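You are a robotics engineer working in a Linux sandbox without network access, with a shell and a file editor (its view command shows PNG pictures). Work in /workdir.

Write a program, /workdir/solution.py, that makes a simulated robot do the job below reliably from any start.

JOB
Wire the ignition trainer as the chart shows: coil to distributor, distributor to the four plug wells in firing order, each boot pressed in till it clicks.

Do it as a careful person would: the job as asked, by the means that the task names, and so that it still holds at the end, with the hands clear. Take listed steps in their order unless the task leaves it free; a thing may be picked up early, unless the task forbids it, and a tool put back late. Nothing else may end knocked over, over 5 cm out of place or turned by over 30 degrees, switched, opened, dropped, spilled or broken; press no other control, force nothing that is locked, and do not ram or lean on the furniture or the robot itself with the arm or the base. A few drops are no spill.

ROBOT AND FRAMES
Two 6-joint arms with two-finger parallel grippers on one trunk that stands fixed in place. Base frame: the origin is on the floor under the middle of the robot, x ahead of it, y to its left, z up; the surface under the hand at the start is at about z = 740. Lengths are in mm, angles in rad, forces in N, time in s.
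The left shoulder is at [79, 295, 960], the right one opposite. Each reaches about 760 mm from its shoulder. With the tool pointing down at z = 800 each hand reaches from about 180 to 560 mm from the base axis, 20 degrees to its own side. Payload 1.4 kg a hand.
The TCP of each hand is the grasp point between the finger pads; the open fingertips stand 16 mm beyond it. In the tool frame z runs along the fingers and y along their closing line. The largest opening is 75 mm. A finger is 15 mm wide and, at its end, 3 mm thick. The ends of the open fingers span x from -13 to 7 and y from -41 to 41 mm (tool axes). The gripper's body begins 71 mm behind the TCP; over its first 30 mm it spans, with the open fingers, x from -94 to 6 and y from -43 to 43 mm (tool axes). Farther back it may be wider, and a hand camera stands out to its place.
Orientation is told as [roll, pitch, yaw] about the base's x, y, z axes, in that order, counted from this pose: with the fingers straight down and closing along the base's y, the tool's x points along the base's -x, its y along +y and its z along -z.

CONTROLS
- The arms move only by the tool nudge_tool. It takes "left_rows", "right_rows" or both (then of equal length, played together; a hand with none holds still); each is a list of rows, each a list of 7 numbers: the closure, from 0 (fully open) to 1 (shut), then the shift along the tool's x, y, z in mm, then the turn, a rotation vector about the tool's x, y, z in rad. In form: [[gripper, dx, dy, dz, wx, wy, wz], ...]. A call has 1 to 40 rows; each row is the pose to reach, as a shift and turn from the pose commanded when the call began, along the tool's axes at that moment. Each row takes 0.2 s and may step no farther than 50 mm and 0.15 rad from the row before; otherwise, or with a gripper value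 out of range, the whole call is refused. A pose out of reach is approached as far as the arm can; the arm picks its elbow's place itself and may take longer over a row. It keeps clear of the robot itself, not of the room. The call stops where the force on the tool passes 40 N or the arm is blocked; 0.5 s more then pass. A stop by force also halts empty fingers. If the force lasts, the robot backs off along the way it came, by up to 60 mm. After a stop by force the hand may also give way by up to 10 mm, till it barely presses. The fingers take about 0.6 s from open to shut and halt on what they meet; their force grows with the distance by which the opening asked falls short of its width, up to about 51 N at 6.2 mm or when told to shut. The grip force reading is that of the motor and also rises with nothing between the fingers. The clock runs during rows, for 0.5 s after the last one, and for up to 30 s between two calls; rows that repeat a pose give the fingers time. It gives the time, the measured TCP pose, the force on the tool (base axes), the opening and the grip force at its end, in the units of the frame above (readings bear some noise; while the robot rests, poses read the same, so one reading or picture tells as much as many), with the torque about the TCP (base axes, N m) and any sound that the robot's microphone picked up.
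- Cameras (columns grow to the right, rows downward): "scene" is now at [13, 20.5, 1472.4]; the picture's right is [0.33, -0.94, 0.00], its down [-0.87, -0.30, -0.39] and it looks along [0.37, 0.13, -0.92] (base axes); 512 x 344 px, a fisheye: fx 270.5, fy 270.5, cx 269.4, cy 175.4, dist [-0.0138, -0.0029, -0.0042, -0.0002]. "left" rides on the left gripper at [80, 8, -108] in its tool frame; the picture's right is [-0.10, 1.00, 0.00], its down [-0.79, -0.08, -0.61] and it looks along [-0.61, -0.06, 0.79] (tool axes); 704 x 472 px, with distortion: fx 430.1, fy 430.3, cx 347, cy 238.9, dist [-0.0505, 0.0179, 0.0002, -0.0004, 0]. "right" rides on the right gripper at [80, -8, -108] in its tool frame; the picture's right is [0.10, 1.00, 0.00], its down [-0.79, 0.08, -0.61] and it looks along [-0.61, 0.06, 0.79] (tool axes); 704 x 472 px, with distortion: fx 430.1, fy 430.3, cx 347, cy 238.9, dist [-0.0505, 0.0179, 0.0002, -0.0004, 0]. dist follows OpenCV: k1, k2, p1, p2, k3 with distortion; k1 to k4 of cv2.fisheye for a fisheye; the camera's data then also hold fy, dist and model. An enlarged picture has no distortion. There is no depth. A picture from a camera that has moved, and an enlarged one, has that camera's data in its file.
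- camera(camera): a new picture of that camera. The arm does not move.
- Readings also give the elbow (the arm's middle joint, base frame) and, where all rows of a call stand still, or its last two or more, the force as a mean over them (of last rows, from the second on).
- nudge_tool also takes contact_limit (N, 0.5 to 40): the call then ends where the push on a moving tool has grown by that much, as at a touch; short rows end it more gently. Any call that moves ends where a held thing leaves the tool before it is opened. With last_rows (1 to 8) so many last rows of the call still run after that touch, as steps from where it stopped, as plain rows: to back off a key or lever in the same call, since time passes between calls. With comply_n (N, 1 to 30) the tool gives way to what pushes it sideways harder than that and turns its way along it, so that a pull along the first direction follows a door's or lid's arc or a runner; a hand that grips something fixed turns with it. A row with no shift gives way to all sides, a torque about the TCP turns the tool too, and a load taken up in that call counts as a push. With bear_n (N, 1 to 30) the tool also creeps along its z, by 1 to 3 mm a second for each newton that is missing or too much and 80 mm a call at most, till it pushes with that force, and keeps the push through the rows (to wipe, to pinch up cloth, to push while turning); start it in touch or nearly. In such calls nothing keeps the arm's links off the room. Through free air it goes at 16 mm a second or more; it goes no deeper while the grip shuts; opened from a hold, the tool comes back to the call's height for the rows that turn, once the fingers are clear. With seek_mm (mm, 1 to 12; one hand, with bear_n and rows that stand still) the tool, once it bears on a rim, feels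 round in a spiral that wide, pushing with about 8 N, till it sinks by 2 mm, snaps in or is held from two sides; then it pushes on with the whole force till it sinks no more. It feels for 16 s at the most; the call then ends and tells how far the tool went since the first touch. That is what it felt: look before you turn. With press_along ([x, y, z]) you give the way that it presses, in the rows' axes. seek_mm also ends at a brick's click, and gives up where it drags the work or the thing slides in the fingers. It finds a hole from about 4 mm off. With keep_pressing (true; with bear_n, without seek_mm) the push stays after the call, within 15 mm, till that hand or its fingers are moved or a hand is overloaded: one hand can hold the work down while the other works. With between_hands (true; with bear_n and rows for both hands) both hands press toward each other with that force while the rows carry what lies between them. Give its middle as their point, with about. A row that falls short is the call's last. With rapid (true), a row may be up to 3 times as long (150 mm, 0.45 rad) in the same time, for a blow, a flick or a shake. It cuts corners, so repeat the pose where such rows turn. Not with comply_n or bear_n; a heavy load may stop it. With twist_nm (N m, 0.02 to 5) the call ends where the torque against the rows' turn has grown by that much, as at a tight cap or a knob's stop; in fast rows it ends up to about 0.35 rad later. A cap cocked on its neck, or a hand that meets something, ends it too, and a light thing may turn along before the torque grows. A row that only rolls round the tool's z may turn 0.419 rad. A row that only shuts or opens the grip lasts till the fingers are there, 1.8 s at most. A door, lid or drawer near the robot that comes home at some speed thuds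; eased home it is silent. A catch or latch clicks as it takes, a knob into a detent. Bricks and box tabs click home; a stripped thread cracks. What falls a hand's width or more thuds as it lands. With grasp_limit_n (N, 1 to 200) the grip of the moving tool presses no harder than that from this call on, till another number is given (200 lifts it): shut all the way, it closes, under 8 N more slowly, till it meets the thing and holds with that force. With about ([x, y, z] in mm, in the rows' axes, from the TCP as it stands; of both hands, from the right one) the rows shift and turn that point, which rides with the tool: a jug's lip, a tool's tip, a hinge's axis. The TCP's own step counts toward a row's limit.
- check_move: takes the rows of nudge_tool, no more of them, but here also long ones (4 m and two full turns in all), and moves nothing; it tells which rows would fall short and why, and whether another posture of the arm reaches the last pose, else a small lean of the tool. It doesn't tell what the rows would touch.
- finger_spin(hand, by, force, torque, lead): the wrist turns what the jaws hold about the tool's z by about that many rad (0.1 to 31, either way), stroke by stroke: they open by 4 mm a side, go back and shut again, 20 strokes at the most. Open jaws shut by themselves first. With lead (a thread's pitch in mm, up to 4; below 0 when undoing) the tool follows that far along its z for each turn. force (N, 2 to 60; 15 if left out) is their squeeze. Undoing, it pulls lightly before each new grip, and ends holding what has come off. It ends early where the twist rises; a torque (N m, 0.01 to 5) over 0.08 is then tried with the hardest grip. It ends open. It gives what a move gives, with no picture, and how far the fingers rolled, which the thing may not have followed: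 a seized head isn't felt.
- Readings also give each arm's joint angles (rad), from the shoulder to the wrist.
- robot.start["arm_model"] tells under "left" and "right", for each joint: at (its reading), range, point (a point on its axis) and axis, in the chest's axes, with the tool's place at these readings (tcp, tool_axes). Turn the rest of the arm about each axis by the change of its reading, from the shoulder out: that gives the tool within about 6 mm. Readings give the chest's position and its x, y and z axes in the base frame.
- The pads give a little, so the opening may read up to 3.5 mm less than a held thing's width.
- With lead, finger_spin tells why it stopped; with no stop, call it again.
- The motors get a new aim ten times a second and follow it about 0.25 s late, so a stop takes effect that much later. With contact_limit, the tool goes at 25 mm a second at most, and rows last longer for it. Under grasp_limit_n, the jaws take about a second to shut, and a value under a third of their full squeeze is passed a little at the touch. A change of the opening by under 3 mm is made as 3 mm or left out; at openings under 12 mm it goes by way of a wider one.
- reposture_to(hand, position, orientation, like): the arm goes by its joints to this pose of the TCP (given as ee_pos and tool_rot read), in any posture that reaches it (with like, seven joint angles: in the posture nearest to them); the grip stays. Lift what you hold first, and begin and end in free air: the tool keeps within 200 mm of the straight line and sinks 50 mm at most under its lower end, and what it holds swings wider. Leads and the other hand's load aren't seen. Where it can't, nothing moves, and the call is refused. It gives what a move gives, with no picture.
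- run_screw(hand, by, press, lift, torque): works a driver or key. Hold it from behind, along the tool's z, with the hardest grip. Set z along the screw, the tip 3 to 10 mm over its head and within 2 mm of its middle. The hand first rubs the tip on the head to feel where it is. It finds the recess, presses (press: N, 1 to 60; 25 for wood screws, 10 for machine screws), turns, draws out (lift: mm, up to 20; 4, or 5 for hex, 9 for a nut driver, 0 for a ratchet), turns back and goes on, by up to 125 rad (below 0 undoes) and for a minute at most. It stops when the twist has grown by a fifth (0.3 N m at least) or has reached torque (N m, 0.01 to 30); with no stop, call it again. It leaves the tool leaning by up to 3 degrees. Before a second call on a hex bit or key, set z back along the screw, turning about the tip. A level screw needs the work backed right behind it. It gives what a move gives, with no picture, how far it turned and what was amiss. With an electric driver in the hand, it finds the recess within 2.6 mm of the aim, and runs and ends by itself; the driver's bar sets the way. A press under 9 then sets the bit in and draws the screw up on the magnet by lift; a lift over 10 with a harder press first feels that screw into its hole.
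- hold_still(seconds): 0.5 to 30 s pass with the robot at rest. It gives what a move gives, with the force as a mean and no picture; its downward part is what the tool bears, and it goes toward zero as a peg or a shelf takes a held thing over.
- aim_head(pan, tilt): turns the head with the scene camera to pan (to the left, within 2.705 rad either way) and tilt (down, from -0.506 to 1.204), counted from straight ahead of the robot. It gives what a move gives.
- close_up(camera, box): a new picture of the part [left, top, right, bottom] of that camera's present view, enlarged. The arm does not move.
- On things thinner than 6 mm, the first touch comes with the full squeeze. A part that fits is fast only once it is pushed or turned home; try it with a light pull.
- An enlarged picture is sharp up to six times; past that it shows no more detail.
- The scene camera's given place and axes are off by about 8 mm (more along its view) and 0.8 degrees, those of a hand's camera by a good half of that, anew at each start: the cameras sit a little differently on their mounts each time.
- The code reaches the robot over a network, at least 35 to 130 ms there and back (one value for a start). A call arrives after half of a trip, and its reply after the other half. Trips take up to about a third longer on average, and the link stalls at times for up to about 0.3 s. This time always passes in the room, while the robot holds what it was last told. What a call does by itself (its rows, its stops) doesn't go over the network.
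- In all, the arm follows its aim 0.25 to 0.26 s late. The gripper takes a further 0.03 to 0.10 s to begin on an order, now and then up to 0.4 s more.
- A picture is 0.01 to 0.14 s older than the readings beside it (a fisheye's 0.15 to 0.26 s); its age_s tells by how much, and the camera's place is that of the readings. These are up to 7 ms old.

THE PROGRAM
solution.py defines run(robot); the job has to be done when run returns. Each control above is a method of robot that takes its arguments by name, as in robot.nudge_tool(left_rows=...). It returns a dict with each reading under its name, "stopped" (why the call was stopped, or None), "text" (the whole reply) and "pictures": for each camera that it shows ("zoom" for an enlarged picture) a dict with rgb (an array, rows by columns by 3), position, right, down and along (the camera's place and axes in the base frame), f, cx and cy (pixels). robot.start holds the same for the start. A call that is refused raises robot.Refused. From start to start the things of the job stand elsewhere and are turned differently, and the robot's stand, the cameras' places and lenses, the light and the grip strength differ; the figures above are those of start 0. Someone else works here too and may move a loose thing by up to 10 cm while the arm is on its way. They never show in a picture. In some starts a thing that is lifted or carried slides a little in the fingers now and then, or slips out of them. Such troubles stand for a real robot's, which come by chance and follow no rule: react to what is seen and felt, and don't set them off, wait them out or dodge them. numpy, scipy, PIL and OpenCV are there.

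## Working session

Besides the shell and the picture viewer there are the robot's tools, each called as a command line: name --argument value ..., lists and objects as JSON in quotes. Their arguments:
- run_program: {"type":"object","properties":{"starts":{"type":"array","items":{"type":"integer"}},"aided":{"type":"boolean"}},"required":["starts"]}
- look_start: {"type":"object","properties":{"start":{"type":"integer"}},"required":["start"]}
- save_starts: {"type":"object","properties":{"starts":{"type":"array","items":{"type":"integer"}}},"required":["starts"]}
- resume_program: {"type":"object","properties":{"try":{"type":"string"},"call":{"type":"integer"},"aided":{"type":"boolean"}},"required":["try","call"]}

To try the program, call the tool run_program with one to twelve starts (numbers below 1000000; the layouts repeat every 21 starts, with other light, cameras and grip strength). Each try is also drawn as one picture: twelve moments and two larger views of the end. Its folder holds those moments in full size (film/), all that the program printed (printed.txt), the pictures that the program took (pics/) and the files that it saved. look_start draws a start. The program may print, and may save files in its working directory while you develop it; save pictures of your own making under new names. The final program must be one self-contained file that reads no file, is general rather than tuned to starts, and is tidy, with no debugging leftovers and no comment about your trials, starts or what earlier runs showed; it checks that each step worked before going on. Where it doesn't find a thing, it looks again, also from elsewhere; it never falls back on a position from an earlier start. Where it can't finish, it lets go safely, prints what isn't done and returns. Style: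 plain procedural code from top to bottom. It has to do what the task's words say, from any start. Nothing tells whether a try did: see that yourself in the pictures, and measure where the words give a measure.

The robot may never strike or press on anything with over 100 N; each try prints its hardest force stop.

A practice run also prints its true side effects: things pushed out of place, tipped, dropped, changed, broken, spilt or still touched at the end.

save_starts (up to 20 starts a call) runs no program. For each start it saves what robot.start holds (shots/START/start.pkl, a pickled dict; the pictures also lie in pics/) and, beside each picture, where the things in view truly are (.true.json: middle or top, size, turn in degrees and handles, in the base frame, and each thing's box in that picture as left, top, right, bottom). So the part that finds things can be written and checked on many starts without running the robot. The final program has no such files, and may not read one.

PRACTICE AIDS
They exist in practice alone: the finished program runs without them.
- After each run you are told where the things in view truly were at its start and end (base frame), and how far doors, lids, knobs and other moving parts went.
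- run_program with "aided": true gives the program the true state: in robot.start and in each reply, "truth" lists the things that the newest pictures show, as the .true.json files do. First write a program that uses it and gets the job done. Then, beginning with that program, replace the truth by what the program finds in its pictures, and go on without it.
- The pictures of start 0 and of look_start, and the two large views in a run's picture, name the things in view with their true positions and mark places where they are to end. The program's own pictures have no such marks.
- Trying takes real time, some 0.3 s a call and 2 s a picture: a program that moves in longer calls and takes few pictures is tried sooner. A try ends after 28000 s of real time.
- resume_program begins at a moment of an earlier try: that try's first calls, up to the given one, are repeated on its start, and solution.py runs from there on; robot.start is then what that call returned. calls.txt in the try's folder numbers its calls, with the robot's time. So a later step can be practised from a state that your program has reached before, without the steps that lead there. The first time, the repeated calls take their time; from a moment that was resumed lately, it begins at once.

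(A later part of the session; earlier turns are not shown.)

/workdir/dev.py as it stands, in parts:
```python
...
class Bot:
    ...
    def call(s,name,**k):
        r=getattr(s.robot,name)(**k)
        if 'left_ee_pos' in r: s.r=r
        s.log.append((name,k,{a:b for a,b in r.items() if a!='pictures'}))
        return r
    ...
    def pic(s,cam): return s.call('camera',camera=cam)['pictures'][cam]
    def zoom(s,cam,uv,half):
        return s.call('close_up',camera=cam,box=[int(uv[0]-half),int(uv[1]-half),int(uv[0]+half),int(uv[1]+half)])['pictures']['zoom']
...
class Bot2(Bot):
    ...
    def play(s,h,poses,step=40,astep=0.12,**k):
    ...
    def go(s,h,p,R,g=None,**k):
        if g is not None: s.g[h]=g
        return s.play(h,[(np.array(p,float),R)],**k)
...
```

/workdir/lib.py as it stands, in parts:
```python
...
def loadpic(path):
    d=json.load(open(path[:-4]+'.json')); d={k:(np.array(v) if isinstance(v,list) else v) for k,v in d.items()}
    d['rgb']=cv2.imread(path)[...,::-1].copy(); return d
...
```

View /workdir/v/m.png

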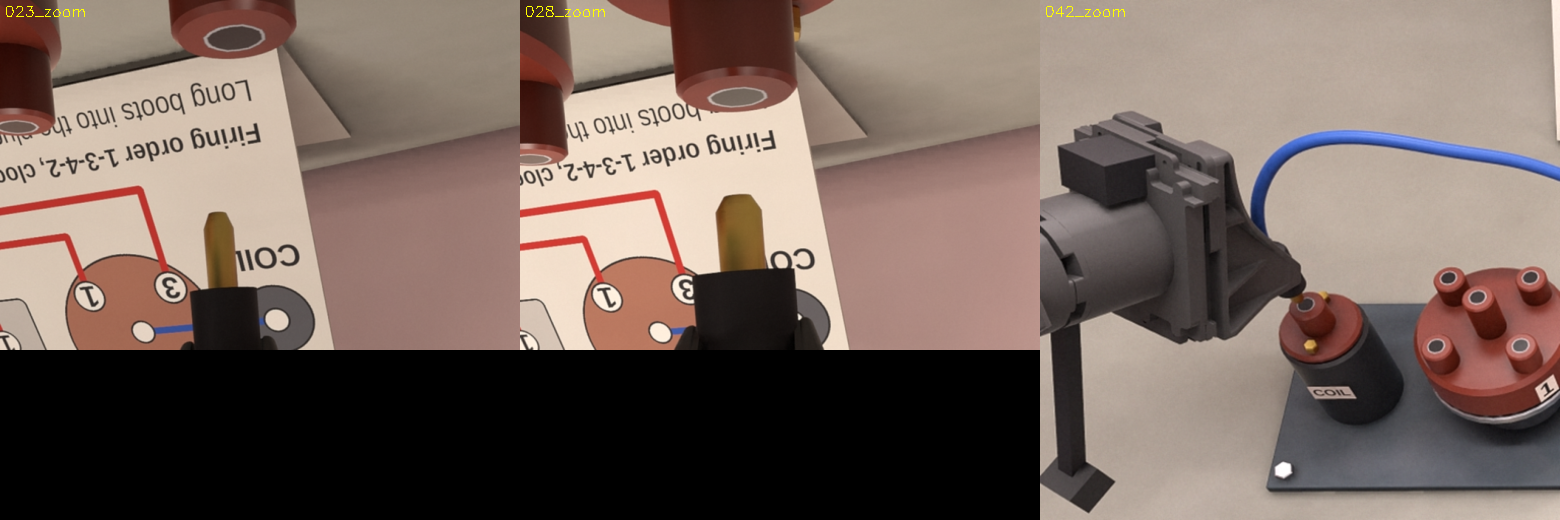

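```bash
cd /workdir
mkdir -p parts; cat > parts/10_base.py <<'E'
"""Wire the ignition trainer: coil to distributor, then the plug leads in firing order.

Lengths are in mm and angles in rad. "World" is the base frame as the scene camera sees the
trainer in it. Each arm's readings are tied to the world by an error model that every picture
of its hand camera refines.
"""
import itertools

import cv2
import numpy as np
from scipy import ndimage
from scipy.sparse import coo_matrix
from scipy.sparse.csgraph import dijkstra

SIDE = {"left": 1, "right": -1}
OTHER = {"left": "right", "right": "left"}
X, Y, UP = np.eye(3)
TABLE = 740.0

# The trainer in its own frame: origin under the distributor's middle, x away from the robot.
SOCKETS = {
    "coil": (0, 104, 842.5), "centre": (0, 0, 849),
    "tower 1": (-25, -25, 835), "tower 3": (-25, 25, 835),
    "tower 4": (25, 25, 835), "tower 2": (25, -25, 835),
    "well 1": (0, -126, 802), "well 2": (0, -214, 802),
    "well 3": (0, -302, 802), "well 4": (0, -390, 802),
}
PLATE = (-70.4, 70.4, -460.0, 152.4, 748.0)  # near, far, right, left, top

# Boots: length and radius of the nose, and whole length without the strain relief.
BOOTS = {"short": (13.0, 4.0, 43.0), "long": (20.0, 5.5, 64.0)}
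BOOT_RADIUS = 9.0

# Leads in the order of the job: the cord's length and the sockets of its two ends.
LEADS = {
    "coil lead": (240.0, "coil", "centre"),
    "lead 1": (280.0, "tower 1", "well 1"),
    "lead 3": (490.0, "tower 3", "well 3"),
    "lead 4": (590.0, "tower 4", "well 4"),
    "lead 2": (370.0, "tower 2", "well 2"),
}


# ---------------------------------------------------------------- geometry

def unit(v):
    v = np.asarray(v, float)
    return v / np.maximum(np.linalg.norm(v, axis=-1, keepdims=True), 1e-9)


def size(v):
    return np.linalg.norm(v, axis=-1)


def turn(w):
    return cv2.Rodrigues(np.asarray(w, float))[0]


def turn_of(R):
    return cv2.Rodrigues(np.ascontiguousarray(R))[0].ravel()


def across(v, axis):
    """The unit part of v that is square to the unit vector axis."""
    return unit(v - axis * np.sum(v * axis, -1, keepdims=True))


def heading(angle):
    return np.array([np.cos(angle), np.sin(angle), 0.0])


POINTING_DOWN = np.diag([-1.0, 1.0, -1.0])


def tool_axes(azimuth, tilt):
    """A tool that is swung up from straight down toward the azimuth, its camera underneath."""
    return turn(azimuth * UP) @ turn(-tilt * Y) @ POINTING_DOWN


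# ---------------------------------------------------------------- kinematics

JOINT_LOW = np.array([-2.583, -1.535, 0.035, -1.535, 0.035, -2.059])
JOINT_HIGH = np.array([3.019, 2.059, 3.054, 1.535, 3.106, 2.059])
UPPER_ARM, FOREARM, WRIST_LINK = 264.0, 252.24, 74.0
WRIST_TO_TCP = np.array([44.0, 0.0, 166.3])


def chain(hand, q):
    """The tool's place and axes, and the joints' places and axes, at six joint angles."""
    s = SIDE[hand]
    R = turn(-s * q[0] * UP)
    points, axes = [np.array([60.0, 300.0 * s, 960.0])], [-s * UP]
    p = points[0] + 20 * R[:, 0]
    for angle, link in ((q[1], (0, 0, UPPER_ARM)), (q[2] - np.pi / 2, (245, 0, 60)),
                        (q[3], (WRIST_LINK, 0, 0))):
        points.append(p)
        axes.append(R[:, 1])
        R = R @ turn(angle * Y)
        p = p + R @ link
    points += [p, p]
    axes.append(s * R[:, 2])
    R = R @ turn(s * (q[4] - np.pi / 2) * UP)
    axes.append(-s * R[:, 0])
    R = R @ turn(-s * q[5] * X) @ turn(np.pi / 2 * Y)
    return p + R @ WRIST_TO_TCP, R, np.array(points), np.array(axes)


def solve(hand, p, R):
    """Joint angles for one or many tool poses, and how far (rad) they stay from any limit."""
    s = SIDE[hand]
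    x, y, z = R[..., 0], R[..., 1], R[..., 2]
    wrist = p - R @ WRIST_TO_TCP - (60, 300 * s, 960)
    azimuth = np.arctan2(wrist[..., 1], wrist[..., 0])
    out = np.stack([np.cos(azimuth), np.sin(azimuth), 0 * azimuth], -1)
    slope = np.arctan2(z[..., 2], np.sum(z * out, -1))
    slope = np.where(slope > np.pi / 2, slope - 2 * np.pi, slope)
    swing = np.arcsin(np.clip(np.sum(z * np.cross(UP, out), -1), -1, 1))
    normal = np.cos(slope)[..., None] * UP - np.sin(slope)[..., None] * out
    roll = np.arctan2(np.sum(normal * y, -1), -np.sum(normal * x, -1))
    a = size(wrist[..., :2]) - 20 - WRIST_LINK * np.cos(slope)
    b = wrist[..., 2] - WRIST_LINK * np.sin(slope)
    span, spread = np.hypot(a, b), UPPER_ARM ** 2 - FOREARM ** 2
    upper = np.arctan2(b, a) + np.arccos(np.clip((span + spread / span) / (2 * UPPER_ARM), -1, 1))
    lower = np.arctan2(b, a) - np.arccos(np.clip((span - spread / span) / (2 * FOREARM), -1, 1))
    lower = lower - np.arctan2(60, 245)
    q = np.stack([-s * azimuth, np.pi / 2 - upper, upper - lower, lower - slope,
                  np.pi / 2 + s * swing, -s * roll], -1)
    room = np.minimum(q - JOINT_LOW, JOINT_HIGH - q).min(-1)
    return q, np.minimum(room, (UPPER_ARM + FOREARM - span) / 150)


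def read_pose(reply, hand):
    roll, pitch, yaw = reply[hand + "_tool_rot"]
    R = turn(yaw * UP) @ turn(pitch * Y) @ turn(roll * X) @ POINTING_DOWN
    return np.array(reply[hand + "_ee_pos"], float), R


# An arm's error model: offsets of the joints, their sag under the links' weight, a shift of the
# arm's foot, and a shift and turn of the camera on its mount.
ARM_SPREAD = np.r_[[0.03] * 6, 0.002, 0.002, 0.005, 0.005, [9.0] * 3, [5.0] * 3, [0.009] * 3]
LINK_WEIGHTS = np.array([0.0147, 0.0098, 0.0039, 0.0039, 0.0059])  # N m for each mm of lever


def true_tool(hand, q, errors):
    """Where the tool is in the world when the joints read q."""
    p, R, points, axes = chain(hand, q)
    middles = np.vstack([(points[1:4] + points[2:5]) / 2, points[4], p + R @ (-44, 0, -100)])
    loads = [np.cross(UP, LINK_WEIGHTS[j - 1:] @ (middles[j - 1:] - points[j])) @ axes[j]
             for j in range(1, 5)]
    p, R = chain(hand, q + errors[:6] + np.r_[0, errors[6:10] * loads, 0])[:2]
    return p + errors[10:13], R


def joints_for(hand, p, R, errors):
    """The joint readings at which the tool truly is at the world pose p, R."""
    wanted = q = solve(hand, p, R)[0]
    for _ in range(3):
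        q = q + wanted - solve(hand, *true_tool(hand, q, errors))[0]
    return np.clip(q, JOINT_LOW + 0.015, JOINT_HIGH - 0.015)

E
cat > parts/20_cams.py <<'E'

# ---------------------------------------------------------------- cameras and outlines

def camera_axes(cam):
    return np.array([cam["right"], cam["down"], cam["along"]], float)


def placed(cam, position, axes):
    return dict(cam, position=position, right=axes[0], down=axes[1], along=axes[2])


def project(cam, points):
    local = (np.asarray(points, float) - cam["position"]) @ camera_axes(cam).T
    flat = local[..., :2] / np.maximum(local[..., 2:], 1.0)
    r2 = np.sum(flat ** 2, -1, keepdims=True)
    k = cam.get("dist")
    if cam.get("model") == "fisheye":
        angle = np.arctan(np.sqrt(r2 + 1e-12))
        flat = flat * angle * np.polyval([*k[::-1], 1], angle ** 2) / np.sqrt(r2 + 1e-12)
    elif k is not None:
        r2, skew = np.minimum(r2, 2.0), np.array([k[3], k[2]])
        radial = np.polyval([k[4], k[1], k[0], 1], r2)
        flat = flat * (radial + 2 * flat @ skew[:, None]) + r2 * skew
    return flat * (cam["f"], cam.get("fy", cam["f"])) + (cam["cx"], cam["cy"])


def ray(cam, pixels):
    pixels = np.asarray(pixels, float)
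    K = np.array([[cam["f"], 0, cam["cx"]], [0, cam.get("fy", cam["f"]), cam["cy"]], [0, 0, 1]])
    undo = cv2.fisheye.undistortPoints if cam.get("model") == "fisheye" else cv2.undistortPoints
    flat = undo(pixels.reshape(-1, 1, 2), K, np.array(cam.get("dist", [0] * 4), float))
    local = np.c_[flat.reshape(-1, 2), np.ones(len(flat))]
    return unit(local @ camera_axes(cam)).reshape(*pixels.shape[:-1], 3)


def at_height(cam, pixels, z):
    d = ray(cam, pixels)
    return cam["position"] + d * (z - cam["position"][2]) / d[..., 2:]


def in_view(cam, pixels, rim=4):
    height, width = cam["rgb"].shape[:2]
    return np.all((pixels > rim) & (pixels < (width - 1 - rim, height - 1 - rim)), -1)


def prepared(picture):
    smooth = cv2.GaussianBlur(picture["rgb"].astype(np.float32), (0, 0), 0.8)
    return dict(picture, smooth=smooth, tones=np.log(smooth + 20))


def sample(image, pixels):
    grid = pixels.astype(np.float32).reshape(len(pixels), -1, 2)
    values = cv2.remap(image, grid, None, cv2.INTER_LINEAR, borderMode=cv2.BORDER_REPLICATE)
    return values.reshape(*pixels.shape[:-1], *image.shape[2:])


# An outline is an array of samples: place, direction along the edge, outward direction, and the
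# way in which the colour's logarithm changes outward (all zero: any change).
DARK = np.array([1, 1, 1]) / 3
RED = np.array([-1, 0.5, 0.5])
BRASS = np.array([-0.4, -0.6, 1])
ANY = np.zeros(3)


def outline(places, along, outward, tone):
    return np.stack(np.broadcast_arrays(places, along, outward, tone), 1)


def arc(centre, radius, tone, angles, u=X, v=Y):
    c, s = np.cos(angles)[:, None], np.sin(angles)[:, None]
    return outline(centre + radius * (c * u + s * v), c * v - s * u, c * u + s * v, tone)


def line(a, b, outward, tone, count):
    a, b = np.array(a, float), np.array(b, float)
    return outline(a + (b - a) * (np.arange(count)[:, None] + 0.5) / count, unit(b - a), outward, tone)


def flanks(eye, a, b, radius, tone, count):
    """The two sides of a cylinder from a to b, as seen from the eye."""
    axis = unit(b - a)
    toward = across(eye - a, axis)
    lean = radius / max((eye - a) @ toward, 2 * radius)
    sides = [lean * toward + s * np.sqrt(1 - lean ** 2) * np.cross(axis, toward) for s in (1, -1)]
    return np.concatenate([line(a + radius * n, b + radius * n, n, tone, count) for n in sides])


def drawn(cam, edges):
    """An outline's pixels, its outward normals there, and which samples can be seen."""
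    pixels, ahead, beside = project(cam, [edges[:, 0], edges[:, 0] + 0.2 * edges[:, 1],
                                          edges[:, 0] + 0.2 * edges[:, 2]])
    normals = unit((ahead - pixels)[:, ::-1] * (1, -1))
    normals *= np.where(np.sum(normals * (beside - pixels), -1) < 0, -1, 1)[:, None]
    seen = in_view(cam, pixels) & ((edges[:, 0] - cam["position"]) @ cam["along"] > 20)
    if "hidden" in cam:
        seen &= sample(cam["hidden"], pixels[:, None])[:, 0] == 0
    return pixels, normals, seen


def contrast(cam, pixels, step, tone):
    change = sample(cam["tones"], pixels + step) - sample(cam["tones"], pixels - step)
    return np.where(tone.any(-1), np.sum(change * tone, -1), 0.6 * size(change))


def snap(cam, edges, reach):
    """For each sample the best edge within reach (px): its pixel, its normal and a weight."""
    pixels, normals, seen = drawn(cam, edges)
    n, rows = normals[:, None], np.arange(len(edges))
    steps = np.arange(-reach - 0.5, reach + 0.6, 0.5)
    found = contrast(cam, pixels[:, None] + steps[:, None] * n, n, edges[:, None, 3])
    inner = found[:, 1:-1]
    peaks = (inner >= found[:, 2:]) & (inner > found[:, :-2])
    merit = peaks * np.sqrt(np.clip(inner, 0, 0.6)) * np.exp(-0.5 * (steps[1:-1] / reach) ** 2)
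    best = merit.argmax(1)
    pixels = pixels + steps[best + 1, None] * normals
    # The edge proper lies where the colour is half way between those of its two sides.
    for _ in range(2):
        colours = sample(cam["smooth"], pixels[:, None] + np.linspace(-2, 2, 9)[:, None] * n)
        jump = colours[:, -1:] - colours[:, :1]
        share = np.sum((colours - colours[:, :1]) * jump, -1) / (np.sum(jump ** 2, -1) + 1e-6)
        offset = 2.25 - 0.5 * np.clip(share, 0, 1).sum(1)
        pixels = pixels + np.clip(offset, -0.7, 0.7)[:, None] * normals
    return pixels, normals, seen * peaks[rows, best] * np.clip((inner[rows, best] - 0.04) / 0.1, 0, 1)


def slide(cam, edges, reach, step):
    """The shift (px) of a whole outline at which it suits the picture best, and how well."""
    pixels, normals, seen = drawn(cam, edges)
    if seen.sum() < 6:
        return np.zeros(2), 0.0
    steps = np.arange(-reach, reach + 0.1, step)
    shifts = np.stack(np.meshgrid(steps, steps), -1).reshape(-1, 2)
    found = contrast(cam, pixels[seen, None] + shifts, normals[seen, None] * max(1.0, 0.7 * step),
                     edges[seen, None, 3])
    merit = np.clip(found / 0.25, -1, 1).mean(0)
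    return shifts[merit.argmax()], merit.max()


def support(views, within=1.2):
    """The share of the visible samples that lie on a fitting edge of their picture."""
    hits = total = 0
    for cam, edges in views:
        pixels, _, seen = drawn(cam, edges)
        found, _, weight = snap(cam, edges, 2 * within)
        hits += np.sum(weight * (size(found - pixels) < within))
        total += seen.sum()
    return hits / max(total, 12)


def adjust(views_of, prior, cov, start=None, reaches=(8, 5, 3, 2, 2), noise=0.6):
    """Fit values to pictures. views_of(values) lists pairs of a camera and an outline.

    Gives the values, their covariance and the support that the pictures lend them."""
    x = np.array(prior if start is None else start, float)
    belief, deltas = np.linalg.inv(cov), 0.01 * np.sqrt(np.diag(cov))

    def pixels_at(values):
        return np.concatenate([project(cam, edges[:, 0]) for cam, edges in views_of(values)])

    for reach in reaches:
        found, normals, weight = (np.concatenate(part) for part in
                                  zip(*[snap(cam, edges, reach) for cam, edges in views_of(x)]))
        pixels = pixels_at(x)
        miss = np.sum((found - pixels) * normals, -1)
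        J = np.stack([np.sum((pixels_at(x + d) - pixels) * normals, -1) for d in np.diag(deltas)], 1)
        J, step = J / deltas, np.zeros(len(x))
        for scale in np.linspace(reach, max(noise, reach / 4), 6):
            w = weight / (1 + ((miss - J @ step) / scale) ** 2) ** 2 / max(noise, reach / 3) ** 2
            information = belief + J.T @ (w[:, None] * J)
            step = np.linalg.solve(information, J.T @ (w * miss) + belief @ (prior - x))
        x = x + step
    return x, np.linalg.inv(information), support(views_of(x), 2 * noise)

E
cat > survey_tail.py <<'E'

import pickle,sys
def find_trainer_roughly(cam):
    tones = np.log(cv2.GaussianBlur(cam["rgb"].astype(np.float32), (0, 0), 1.0) + 20)
    light, red = tones.mean(2), np.clip(-tones @ RED, 0, 0.4).astype(np.float32)
    near, far, right, left, top = PLATE
    ys = np.linspace(right + 15, left - 15, 16)
    plate = [(near + 7, y, top) for y in ys if not -330 < y < -180] + [(near + 25, y, top) for y in (60, 100, 140, -70)] + [(x, right + 8, top) for x in (-40, 0, 40)]
    around = [(near - 10, y, TABLE) for y in ys] + [(x, y, TABLE) for x in (-50, -20) for y in (left + 12, right - 12)] + [(-30, y, 795) for y in np.linspace(-100, -420, 8)]
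    cap = [(x, y, 822) for x in (-35, -10, 10, 35) for y in (-12, 12)] + [(0, y, 822) for y in (-38, 38)] + [(0, 104 + y, 828) for y in (-18, 18)]
    grid = np.stack(np.meshgrid(np.arange(330, 680, 5.), np.arange(-150, 450, 5.), [0]), -1).reshape(-1, 1, 3)
    best = []
    for yaw in np.arange(-0.3, 0.31, 0.03):
        def mean(image, points):
            return sample(image, project(cam, grid + np.array(points) @ turn(yaw * UP).T)).mean(1)
        merit = mean(light, around) - mean(light, plate) + 2 * mean(red, cap)
        best.append((merit.max(), yaw, grid[merit.argmax(), 0]))
    return max(best, key=lambda b: b[0])
def run(robot):
    sys.path.insert(0,'/workdir'); import dev
    sys.stdout=open('log.txt','w'); out={'start':robot.start}
    b=dev.Bot2(robot)
    for h,s in SIDE.items(): b.go(h,[250,s*480,1050],tool_axes(s*.5,0)); b.go(h,[90,s*580,1030],tool_axes(s*1.4,0))
    b.call('aim_head',pan=0,tilt=1.1)
    c=b.pic('scene'); m,yaw,o=find_trainer_roughly(c); print(m,yaw,o); out['scene']=c
    out['trainer']=[b.zoom('scene',project(c,o+[0,y,800]),45) for y in (30,-160,-350)]
    out['leads']=[b.zoom('scene',project(c,o+[-150,y,745]),62) for y in (190,-40,-270,-500)]
    for h,views in (('left',(([-25,0,800],-.3,.0,330),([0,20,830],.35,.45,240),([0,20,830],-.8,.55,230),([0,-150,800],-.7,.2,280))),('right',(([-25,-330,780],.2,.0,330),([0,-330,800],-.3,.4,250),([0,-200,800],.8,.5,230),([0,-50,820],.6,.3,280)))):
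        s=SIDE[h]; b.go(h,[250,s*480,1050],tool_axes(s*.5,0)); out[h]=[]
        for T,az,tilt,dist in views:
            R=tool_axes(az,tilt); p=o+T-(R@[-0.75,0,0.66])*dist-R@[80,0,-108]
            if solve(h,p,R)[1]<0.03: print('skip',h,T); continue
            b.go(h,p,R,hold=0) if 0 else b.play(h,[(p,R)]*3); out[h].append((b.r,b.pic(h)))
        b.go(h,[250,s*480,1050],tool_axes(s*.5,0))
    pickle.dump(out,open('survey.pkl','wb')); sys.stdout.flush()
E
cat parts/10_base.py parts/20_cams.py survey_tail.py > solution.py; python3 - <<'E'
from solution import *
import lib
for f in ('003_start0','004_start1','008_start1'):
    c=lib.loadpic(f'runs/{f}/pics/005_scene.png'); print(find_trainer_roughly(c))
c=lib.loadpic('runs/008_start1/pics/017_left.png'); P=np.array([[480,200,800.],[520,330,760]]); print(project(c,P)-lib.project(c,P))
q=np.array([.3,.4,1.9,.2,1.2,.5]); print(np.abs(chain('left',q)[0]-lib.chain('left',q)[0]).max(),solve('right',*chain('right',q)[:2]))
E
```

```text
(np.float32(1.0602536), np.float64(-2.7755575615628914e-16), array([435., 175.,   0.]))
(np.float32(1.2422843), np.float64(-2.7755575615628914e-16), array([480., 235.,   0.]))
(np.float32(1.2448912), np.float64(-2.7755575615628914e-16), array([480., 240.,   0.]))
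[[ 0.00000000e+00  0.00000000e+00]
 [-5.68434189e-14  2.84217094e-14]]
5.684341886080802e-14 (array([0.3       , 0.39999987, 1.90000012, 0.20000001, 1.2       ,
       0.5       ]), np.float64(1.1180103593460358))
```

```bash
cd /workdir; ls; wc -l parts/*.py survey_tail.py
```

```text
__pycache__
am.py
ba.py
ba2.pkl
ba2.py
dev.py
edge.py
lib.py
mont.py
parts
pics
runs
sc.py
shots
solution.py
start0
survey_tail.py
v
  160 parts/10_base.py
  173 parts/20_cams.py
   35 survey_tail.py
  368 total
```

```bash
cd /workdir; cat parts/10_base.py parts/20_cams.py survey_tail.py
```

```text
"""Wire the ignition trainer: coil to distributor, then the plug leads in firing order.

Lengths are in mm and angles in rad. "World" is the base frame as the scene camera sees the
trainer in it. Each arm's readings are tied to the world by an error model that every picture
of its hand camera refines.
"""
import itertools

import cv2
import numpy as np
from scipy import ndimage
from scipy.sparse import coo_matrix
from scipy.sparse.csgraph import dijkstra

SIDE = {"left": 1, "right": -1}
OTHER = {"left": "right", "right": "left"}
X, Y, UP = np.eye(3)
TABLE = 740.0

# The trainer in its own frame: origin under the distributor's middle, x away from the robot.
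SOCKETS = {
    "coil": (0, 104, 842.5), "centre": (0, 0, 849),
    "tower 1": (-25, -25, 835), "tower 3": (-25, 25, 835),
    "tower 4": (25, 25, 835), "tower 2": (25, -25, 835),
    "well 1": (0, -126, 802), "well 2": (0, -214, 802),
    "well 3": (0, -302, 802), "well 4": (0, -390, 802),
}
PLATE = (-70.4, 70.4, -460.0, 152.4, 748.0)  # near, far, right, left, top

# Boots: length and radius of the nose, and whole length without the strain relief.
BOOTS = {"short": (13.0, 4.0, 43.0), "long": (20.0, 5.5, 64.0)}
BOOT_RADIUS = 9.0

# Leads in the order of the job: the cord's length and the sockets of its two ends.
LEADS = {
    "coil lead": (240.0, "coil", "centre"),
    "lead 1": (280.0, "tower 1", "well 1"),
    "lead 3": (490.0, "tower 3", "well 3"),
    "lead 4": (590.0, "tower 4", "well 4"),
    "lead 2": (370.0, "tower 2", "well 2"),
}


# ---------------------------------------------------------------- geometry

def unit(v):
    v = np.asarray(v, float)
    return v / np.maximum(np.linalg.norm(v, axis=-1, keepdims=True), 1e-9)


def size(v):
    return np.linalg.norm(v, axis=-1)


def turn(w):
    return cv2.Rodrigues(np.asarray(w, float))[0]


def turn_of(R):
    return cv2.Rodrigues(np.ascontiguousarray(R))[0].ravel()


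def across(v, axis):
    """The unit part of v that is square to the unit vector axis."""
    return unit(v - axis * np.sum(v * axis, -1, keepdims=True))


def heading(angle):
    return np.array([np.cos(angle), np.sin(angle), 0.0])


POINTING_DOWN = np.diag([-1.0, 1.0, -1.0])


def tool_axes(azimuth, tilt):
    """A tool that is swung up from straight down toward the azimuth, its camera underneath."""
    return turn(azimuth * UP) @ turn(-tilt * Y) @ POINTING_DOWN


# ---------------------------------------------------------------- kinematics

JOINT_LOW = np.array([-2.583, -1.535, 0.035, -1.535, 0.035, -2.059])
JOINT_HIGH = np.array([3.019, 2.059, 3.054, 1.535, 3.106, 2.059])
UPPER_ARM, FOREARM, WRIST_LINK = 264.0, 252.24, 74.0
WRIST_TO_TCP = np.array([44.0, 0.0, 166.3])


def chain(hand, q):
    """The tool's place and axes, and the joints' places and axes, at six joint angles."""
    s = SIDE[hand]
    R = turn(-s * q[0] * UP)
    points, axes = [np.array([60.0, 300.0 * s, 960.0])], [-s * UP]
    p = points[0] + 20 * R[:, 0]
    for angle, link in ((q[1], (0, 0, UPPER_ARM)), (q[2] - np.pi / 2, (245, 0, 60)),
                        (q[3], (WRIST_LINK, 0, 0))):
        points.append(p)
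        axes.append(R[:, 1])
        R = R @ turn(angle * Y)
        p = p + R @ link
    points += [p, p]
    axes.append(s * R[:, 2])
    R = R @ turn(s * (q[4] - np.pi / 2) * UP)
    axes.append(-s * R[:, 0])
    R = R @ turn(-s * q[5] * X) @ turn(np.pi / 2 * Y)
    return p + R @ WRIST_TO_TCP, R, np.array(points), np.array(axes)


def solve(hand, p, R):
    """Joint angles for one or many tool poses, and how far (rad) they stay from any limit."""
    s = SIDE[hand]
    x, y, z = R[..., 0], R[..., 1], R[..., 2]
    wrist = p - R @ WRIST_TO_TCP - (60, 300 * s, 960)
    azimuth = np.arctan2(wrist[..., 1], wrist[..., 0])
    out = np.stack([np.cos(azimuth), np.sin(azimuth), 0 * azimuth], -1)
    slope = np.arctan2(z[..., 2], np.sum(z * out, -1))
    slope = np.where(slope > np.pi / 2, slope - 2 * np.pi, slope)
    swing = np.arcsin(np.clip(np.sum(z * np.cross(UP, out), -1), -1, 1))
    normal = np.cos(slope)[..., None] * UP - np.sin(slope)[..., None] * out
    roll = np.arctan2(np.sum(normal * y, -1), -np.sum(normal * x, -1))
    a = size(wrist[..., :2]) - 20 - WRIST_LINK * np.cos(slope)
    b = wrist[..., 2] - WRIST_LINK * np.sin(slope)
    span, spread = np.hypot(a, b), UPPER_ARM ** 2 - FOREARM ** 2
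    upper = np.arctan2(b, a) + np.arccos(np.clip((span + spread / span) / (2 * UPPER_ARM), -1, 1))
    lower = np.arctan2(b, a) - np.arccos(np.clip((span - spread / span) / (2 * FOREARM), -1, 1))
    lower = lower - np.arctan2(60, 245)
    q = np.stack([-s * azimuth, np.pi / 2 - upper, upper - lower, lower - slope,
                  np.pi / 2 + s * swing, -s * roll], -1)
    room = np.minimum(q - JOINT_LOW, JOINT_HIGH - q).min(-1)
    return q, np.minimum(room, (UPPER_ARM + FOREARM - span) / 150)


def read_pose(reply, hand):
    roll, pitch, yaw = reply[hand + "_tool_rot"]
    R = turn(yaw * UP) @ turn(pitch * Y) @ turn(roll * X) @ POINTING_DOWN
    return np.array(reply[hand + "_ee_pos"], float), R


# An arm's error model: offsets of the joints, their sag under the links' weight, a shift of the
# arm's foot, and a shift and turn of the camera on its mount.
ARM_SPREAD = np.r_[[0.03] * 6, 0.002, 0.002, 0.005, 0.005, [9.0] * 3, [5.0] * 3, [0.009] * 3]
LINK_WEIGHTS = np.array([0.0147, 0.0098, 0.0039, 0.0039, 0.0059])  # N m for each mm of lever


def true_tool(hand, q, errors):
    """Where the tool is in the world when the joints read q."""
    p, R, points, axes = chain(hand, q)
    middles = np.vstack([(points[1:4] + points[2:5]) / 2, points[4], p + R @ (-44, 0, -100)])
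    loads = [np.cross(UP, LINK_WEIGHTS[j - 1:] @ (middles[j - 1:] - points[j])) @ axes[j]
             for j in range(1, 5)]
    p, R = chain(hand, q + errors[:6] + np.r_[0, errors[6:10] * loads, 0])[:2]
    return p + errors[10:13], R


def joints_for(hand, p, R, errors):
    """The joint readings at which the tool truly is at the world pose p, R."""
    wanted = q = solve(hand, p, R)[0]
    for _ in range(3):
        q = q + wanted - solve(hand, *true_tool(hand, q, errors))[0]
    return np.clip(q, JOINT_LOW + 0.015, JOINT_HIGH - 0.015)


# ---------------------------------------------------------------- cameras and outlines

def camera_axes(cam):
    return np.array([cam["right"], cam["down"], cam["along"]], float)


def placed(cam, position, axes):
    return dict(cam, position=position, right=axes[0], down=axes[1], along=axes[2])


def project(cam, points):
    local = (np.asarray(points, float) - cam["position"]) @ camera_axes(cam).T
    flat = local[..., :2] / np.maximum(local[..., 2:], 1.0)
    r2 = np.sum(flat ** 2, -1, keepdims=True)
    k = cam.get("dist")
    if cam.get("model") == "fisheye":
        angle = np.arctan(np.sqrt(r2 + 1e-12))
        flat = flat * angle * np.polyval([*k[::-1], 1], angle ** 2) / np.sqrt(r2 + 1e-12)
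    elif k is not None:
        r2, skew = np.minimum(r2, 2.0), np.array([k[3], k[2]])
        radial = np.polyval([k[4], k[1], k[0], 1], r2)
        flat = flat * (radial + 2 * flat @ skew[:, None]) + r2 * skew
    return flat * (cam["f"], cam.get("fy", cam["f"])) + (cam["cx"], cam["cy"])


def ray(cam, pixels):
    pixels = np.asarray(pixels, float)
    K = np.array([[cam["f"], 0, cam["cx"]], [0, cam.get("fy", cam["f"]), cam["cy"]], [0, 0, 1]])
    undo = cv2.fisheye.undistortPoints if cam.get("model") == "fisheye" else cv2.undistortPoints
    flat = undo(pixels.reshape(-1, 1, 2), K, np.array(cam.get("dist", [0] * 4), float))
    local = np.c_[flat.reshape(-1, 2), np.ones(len(flat))]
    return unit(local @ camera_axes(cam)).reshape(*pixels.shape[:-1], 3)


def at_height(cam, pixels, z):
    d = ray(cam, pixels)
    return cam["position"] + d * (z - cam["position"][2]) / d[..., 2:]


def in_view(cam, pixels, rim=4):
    height, width = cam["rgb"].shape[:2]
    return np.all((pixels > rim) & (pixels < (width - 1 - rim, height - 1 - rim)), -1)


def prepared(picture):
    smooth = cv2.GaussianBlur(picture["rgb"].astype(np.float32), (0, 0), 0.8)
    return dict(picture, smooth=smooth, tones=np.log(smooth + 20))


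def sample(image, pixels):
    grid = pixels.astype(np.float32).reshape(len(pixels), -1, 2)
    values = cv2.remap(image, grid, None, cv2.INTER_LINEAR, borderMode=cv2.BORDER_REPLICATE)
    return values.reshape(*pixels.shape[:-1], *image.shape[2:])


# An outline is an array of samples: place, direction along the edge, outward direction, and the
# way in which the colour's logarithm changes outward (all zero: any change).
DARK = np.array([1, 1, 1]) / 3
RED = np.array([-1, 0.5, 0.5])
BRASS = np.array([-0.4, -0.6, 1])
ANY = np.zeros(3)


def outline(places, along, outward, tone):
    return np.stack(np.broadcast_arrays(places, along, outward, tone), 1)


def arc(centre, radius, tone, angles, u=X, v=Y):
    c, s = np.cos(angles)[:, None], np.sin(angles)[:, None]
    return outline(centre + radius * (c * u + s * v), c * v - s * u, c * u + s * v, tone)


def line(a, b, outward, tone, count):
    a, b = np.array(a, float), np.array(b, float)
    return outline(a + (b - a) * (np.arange(count)[:, None] + 0.5) / count, unit(b - a), outward, tone)


def flanks(eye, a, b, radius, tone, count):
    """The two sides of a cylinder from a to b, as seen from the eye."""
    axis = unit(b - a)
    toward = across(eye - a, axis)
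    lean = radius / max((eye - a) @ toward, 2 * radius)
    sides = [lean * toward + s * np.sqrt(1 - lean ** 2) * np.cross(axis, toward) for s in (1, -1)]
    return np.concatenate([line(a + radius * n, b + radius * n, n, tone, count) for n in sides])


def drawn(cam, edges):
    """An outline's pixels, its outward normals there, and which samples can be seen."""
    pixels, ahead, beside = project(cam, [edges[:, 0], edges[:, 0] + 0.2 * edges[:, 1],
                                          edges[:, 0] + 0.2 * edges[:, 2]])
    normals = unit((ahead - pixels)[:, ::-1] * (1, -1))
    normals *= np.where(np.sum(normals * (beside - pixels), -1) < 0, -1, 1)[:, None]
    seen = in_view(cam, pixels) & ((edges[:, 0] - cam["position"]) @ cam["along"] > 20)
    if "hidden" in cam:
        seen &= sample(cam["hidden"], pixels[:, None])[:, 0] == 0
    return pixels, normals, seen


def contrast(cam, pixels, step, tone):
    change = sample(cam["tones"], pixels + step) - sample(cam["tones"], pixels - step)
    return np.where(tone.any(-1), np.sum(change * tone, -1), 0.6 * size(change))


def snap(cam, edges, reach):
    """For each sample the best edge within reach (px): its pixel, its normal and a weight."""
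    pixels, normals, seen = drawn(cam, edges)
    n, rows = normals[:, None], np.arange(len(edges))
    steps = np.arange(-reach - 0.5, reach + 0.6, 0.5)
    found = contrast(cam, pixels[:, None] + steps[:, None] * n, n, edges[:, None, 3])
    inner = found[:, 1:-1]
    peaks = (inner >= found[:, 2:]) & (inner > found[:, :-2])
    merit = peaks * np.sqrt(np.clip(inner, 0, 0.6)) * np.exp(-0.5 * (steps[1:-1] / reach) ** 2)
    best = merit.argmax(1)
    pixels = pixels + steps[best + 1, None] * normals
    # The edge proper lies where the colour is half way between those of its two sides.
    for _ in range(2):
        colours = sample(cam["smooth"], pixels[:, None] + np.linspace(-2, 2, 9)[:, None] * n)
        jump = colours[:, -1:] - colours[:, :1]
        share = np.sum((colours - colours[:, :1]) * jump, -1) / (np.sum(jump ** 2, -1) + 1e-6)
        offset = 2.25 - 0.5 * np.clip(share, 0, 1).sum(1)
        pixels = pixels + np.clip(offset, -0.7, 0.7)[:, None] * normals
    return pixels, normals, seen * peaks[rows, best] * np.clip((inner[rows, best] - 0.04) / 0.1, 0, 1)


def slide(cam, edges, reach, step):
    """The shift (px) of a whole outline at which it suits the picture best, and how well."""
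    pixels, normals, seen = drawn(cam, edges)
    if seen.sum() < 6:
        return np.zeros(2), 0.0
    steps = np.arange(-reach, reach + 0.1, step)
    shifts = np.stack(np.meshgrid(steps, steps), -1).reshape(-1, 2)
    found = contrast(cam, pixels[seen, None] + shifts, normals[seen, None] * max(1.0, 0.7 * step),
                     edges[seen, None, 3])
    merit = np.clip(found / 0.25, -1, 1).mean(0)
    return shifts[merit.argmax()], merit.max()


def support(views, within=1.2):
    """The share of the visible samples that lie on a fitting edge of their picture."""
    hits = total = 0
    for cam, edges in views:
        pixels, _, seen = drawn(cam, edges)
        found, _, weight = snap(cam, edges, 2 * within)
        hits += np.sum(weight * (size(found - pixels) < within))
        total += seen.sum()
    return hits / max(total, 12)


def adjust(views_of, prior, cov, start=None, reaches=(8, 5, 3, 2, 2), noise=0.6):
    """Fit values to pictures. views_of(values) lists pairs of a camera and an outline.

    Gives the values, their covariance and the support that the pictures lend them."""
    x = np.array(prior if start is None else start, float)
    belief, deltas = np.linalg.inv(cov), 0.01 * np.sqrt(np.diag(cov))

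    def pixels_at(values):
        return np.concatenate([project(cam, edges[:, 0]) for cam, edges in views_of(values)])

    for reach in reaches:
        found, normals, weight = (np.concatenate(part) for part in
                                  zip(*[snap(cam, edges, reach) for cam, edges in views_of(x)]))
        pixels = pixels_at(x)
        miss = np.sum((found - pixels) * normals, -1)
        J = np.stack([np.sum((pixels_at(x + d) - pixels) * normals, -1) for d in np.diag(deltas)], 1)
        J, step = J / deltas, np.zeros(len(x))
        for scale in np.linspace(reach, max(noise, reach / 4), 6):
            w = weight / (1 + ((miss - J @ step) / scale) ** 2) ** 2 / max(noise, reach / 3) ** 2
            information = belief + J.T @ (w[:, None] * J)
            step = np.linalg.solve(information, J.T @ (w * miss) + belief @ (prior - x))
        x = x + step
    return x, np.linalg.inv(information), support(views_of(x), 2 * noise)


import pickle,sys
def find_trainer_roughly(cam):
    tones = np.log(cv2.GaussianBlur(cam["rgb"].astype(np.float32), (0, 0), 1.0) + 20)
    light, red = tones.mean(2), np.clip(-tones @ RED, 0, 0.4).astype(np.float32)
    near, far, right, left, top = PLATE
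    ys = np.linspace(right + 15, left - 15, 16)
    plate = [(near + 7, y, top) for y in ys if not -330 < y < -180] + [(near + 25, y, top) for y in (60, 100, 140, -70)] + [(x, right + 8, top) for x in (-40, 0, 40)]
    around = [(near - 10, y, TABLE) for y in ys] + [(x, y, TABLE) for x in (-50, -20) for y in (left + 12, right - 12)] + [(-30, y, 795) for y in np.linspace(-100, -420, 8)]
    cap = [(x, y, 822) for x in (-35, -10, 10, 35) for y in (-12, 12)] + [(0, y, 822) for y in (-38, 38)] + [(0, 104 + y, 828) for y in (-18, 18)]
    grid = np.stack(np.meshgrid(np.arange(330, 680, 5.), np.arange(-150, 450, 5.), [0]), -1).reshape(-1, 1, 3)
    best = []
    for yaw in np.arange(-0.3, 0.31, 0.03):
        def mean(image, points):
            return sample(image, project(cam, grid + np.array(points) @ turn(yaw * UP).T)).mean(1)
        merit = mean(light, around) - mean(light, plate) + 2 * mean(red, cap)
        best.append((merit.max(), yaw, grid[merit.argmax(), 0]))
    return max(best, key=lambda b: b[0])
def run(robot):
    sys.path.insert(0,'/workdir'); import dev
    sys.stdout=open('log.txt','w'); out={'start':robot.start}
    b=dev.Bot2(robot)
    for h,s in SIDE.items(): b.go(h,[250,s*480,1050],tool_axes(s*.5,0)); b.go(h,[90,s*580,1030],tool_axes(s*1.4,0))
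    b.call('aim_head',pan=0,tilt=1.1)
    c=b.pic('scene'); m,yaw,o=find_trainer_roughly(c); print(m,yaw,o); out['scene']=c
    out['trainer']=[b.zoom('scene',project(c,o+[0,y,800]),45) for y in (30,-160,-350)]
    out['leads']=[b.zoom('scene',project(c,o+[-150,y,745]),62) for y in (190,-40,-270,-500)]
    for h,views in (('left',(([-25,0,800],-.3,.0,330),([0,20,830],.35,.45,240),([0,20,830],-.8,.55,230),([0,-150,800],-.7,.2,280))),('right',(([-25,-330,780],.2,.0,330),([0,-330,800],-.3,.4,250),([0,-200,800],.8,.5,230),([0,-50,820],.6,.3,280)))):
        s=SIDE[h]; b.go(h,[250,s*480,1050],tool_axes(s*.5,0)); out[h]=[]
        for T,az,tilt,dist in views:
            R=tool_axes(az,tilt); p=o+T-(R@[-0.75,0,0.66])*dist-R@[80,0,-108]
            if solve(h,p,R)[1]<0.03: print('skip',h,T); continue
            b.go(h,p,R,hold=0) if 0 else b.play(h,[(p,R)]*3); out[h].append((b.r,b.pic(h)))
        b.go(h,[250,s*480,1050],tool_axes(s*.5,0))
    pickle.dump(out,open('survey.pkl','wb')); sys.stdout.flush()
```

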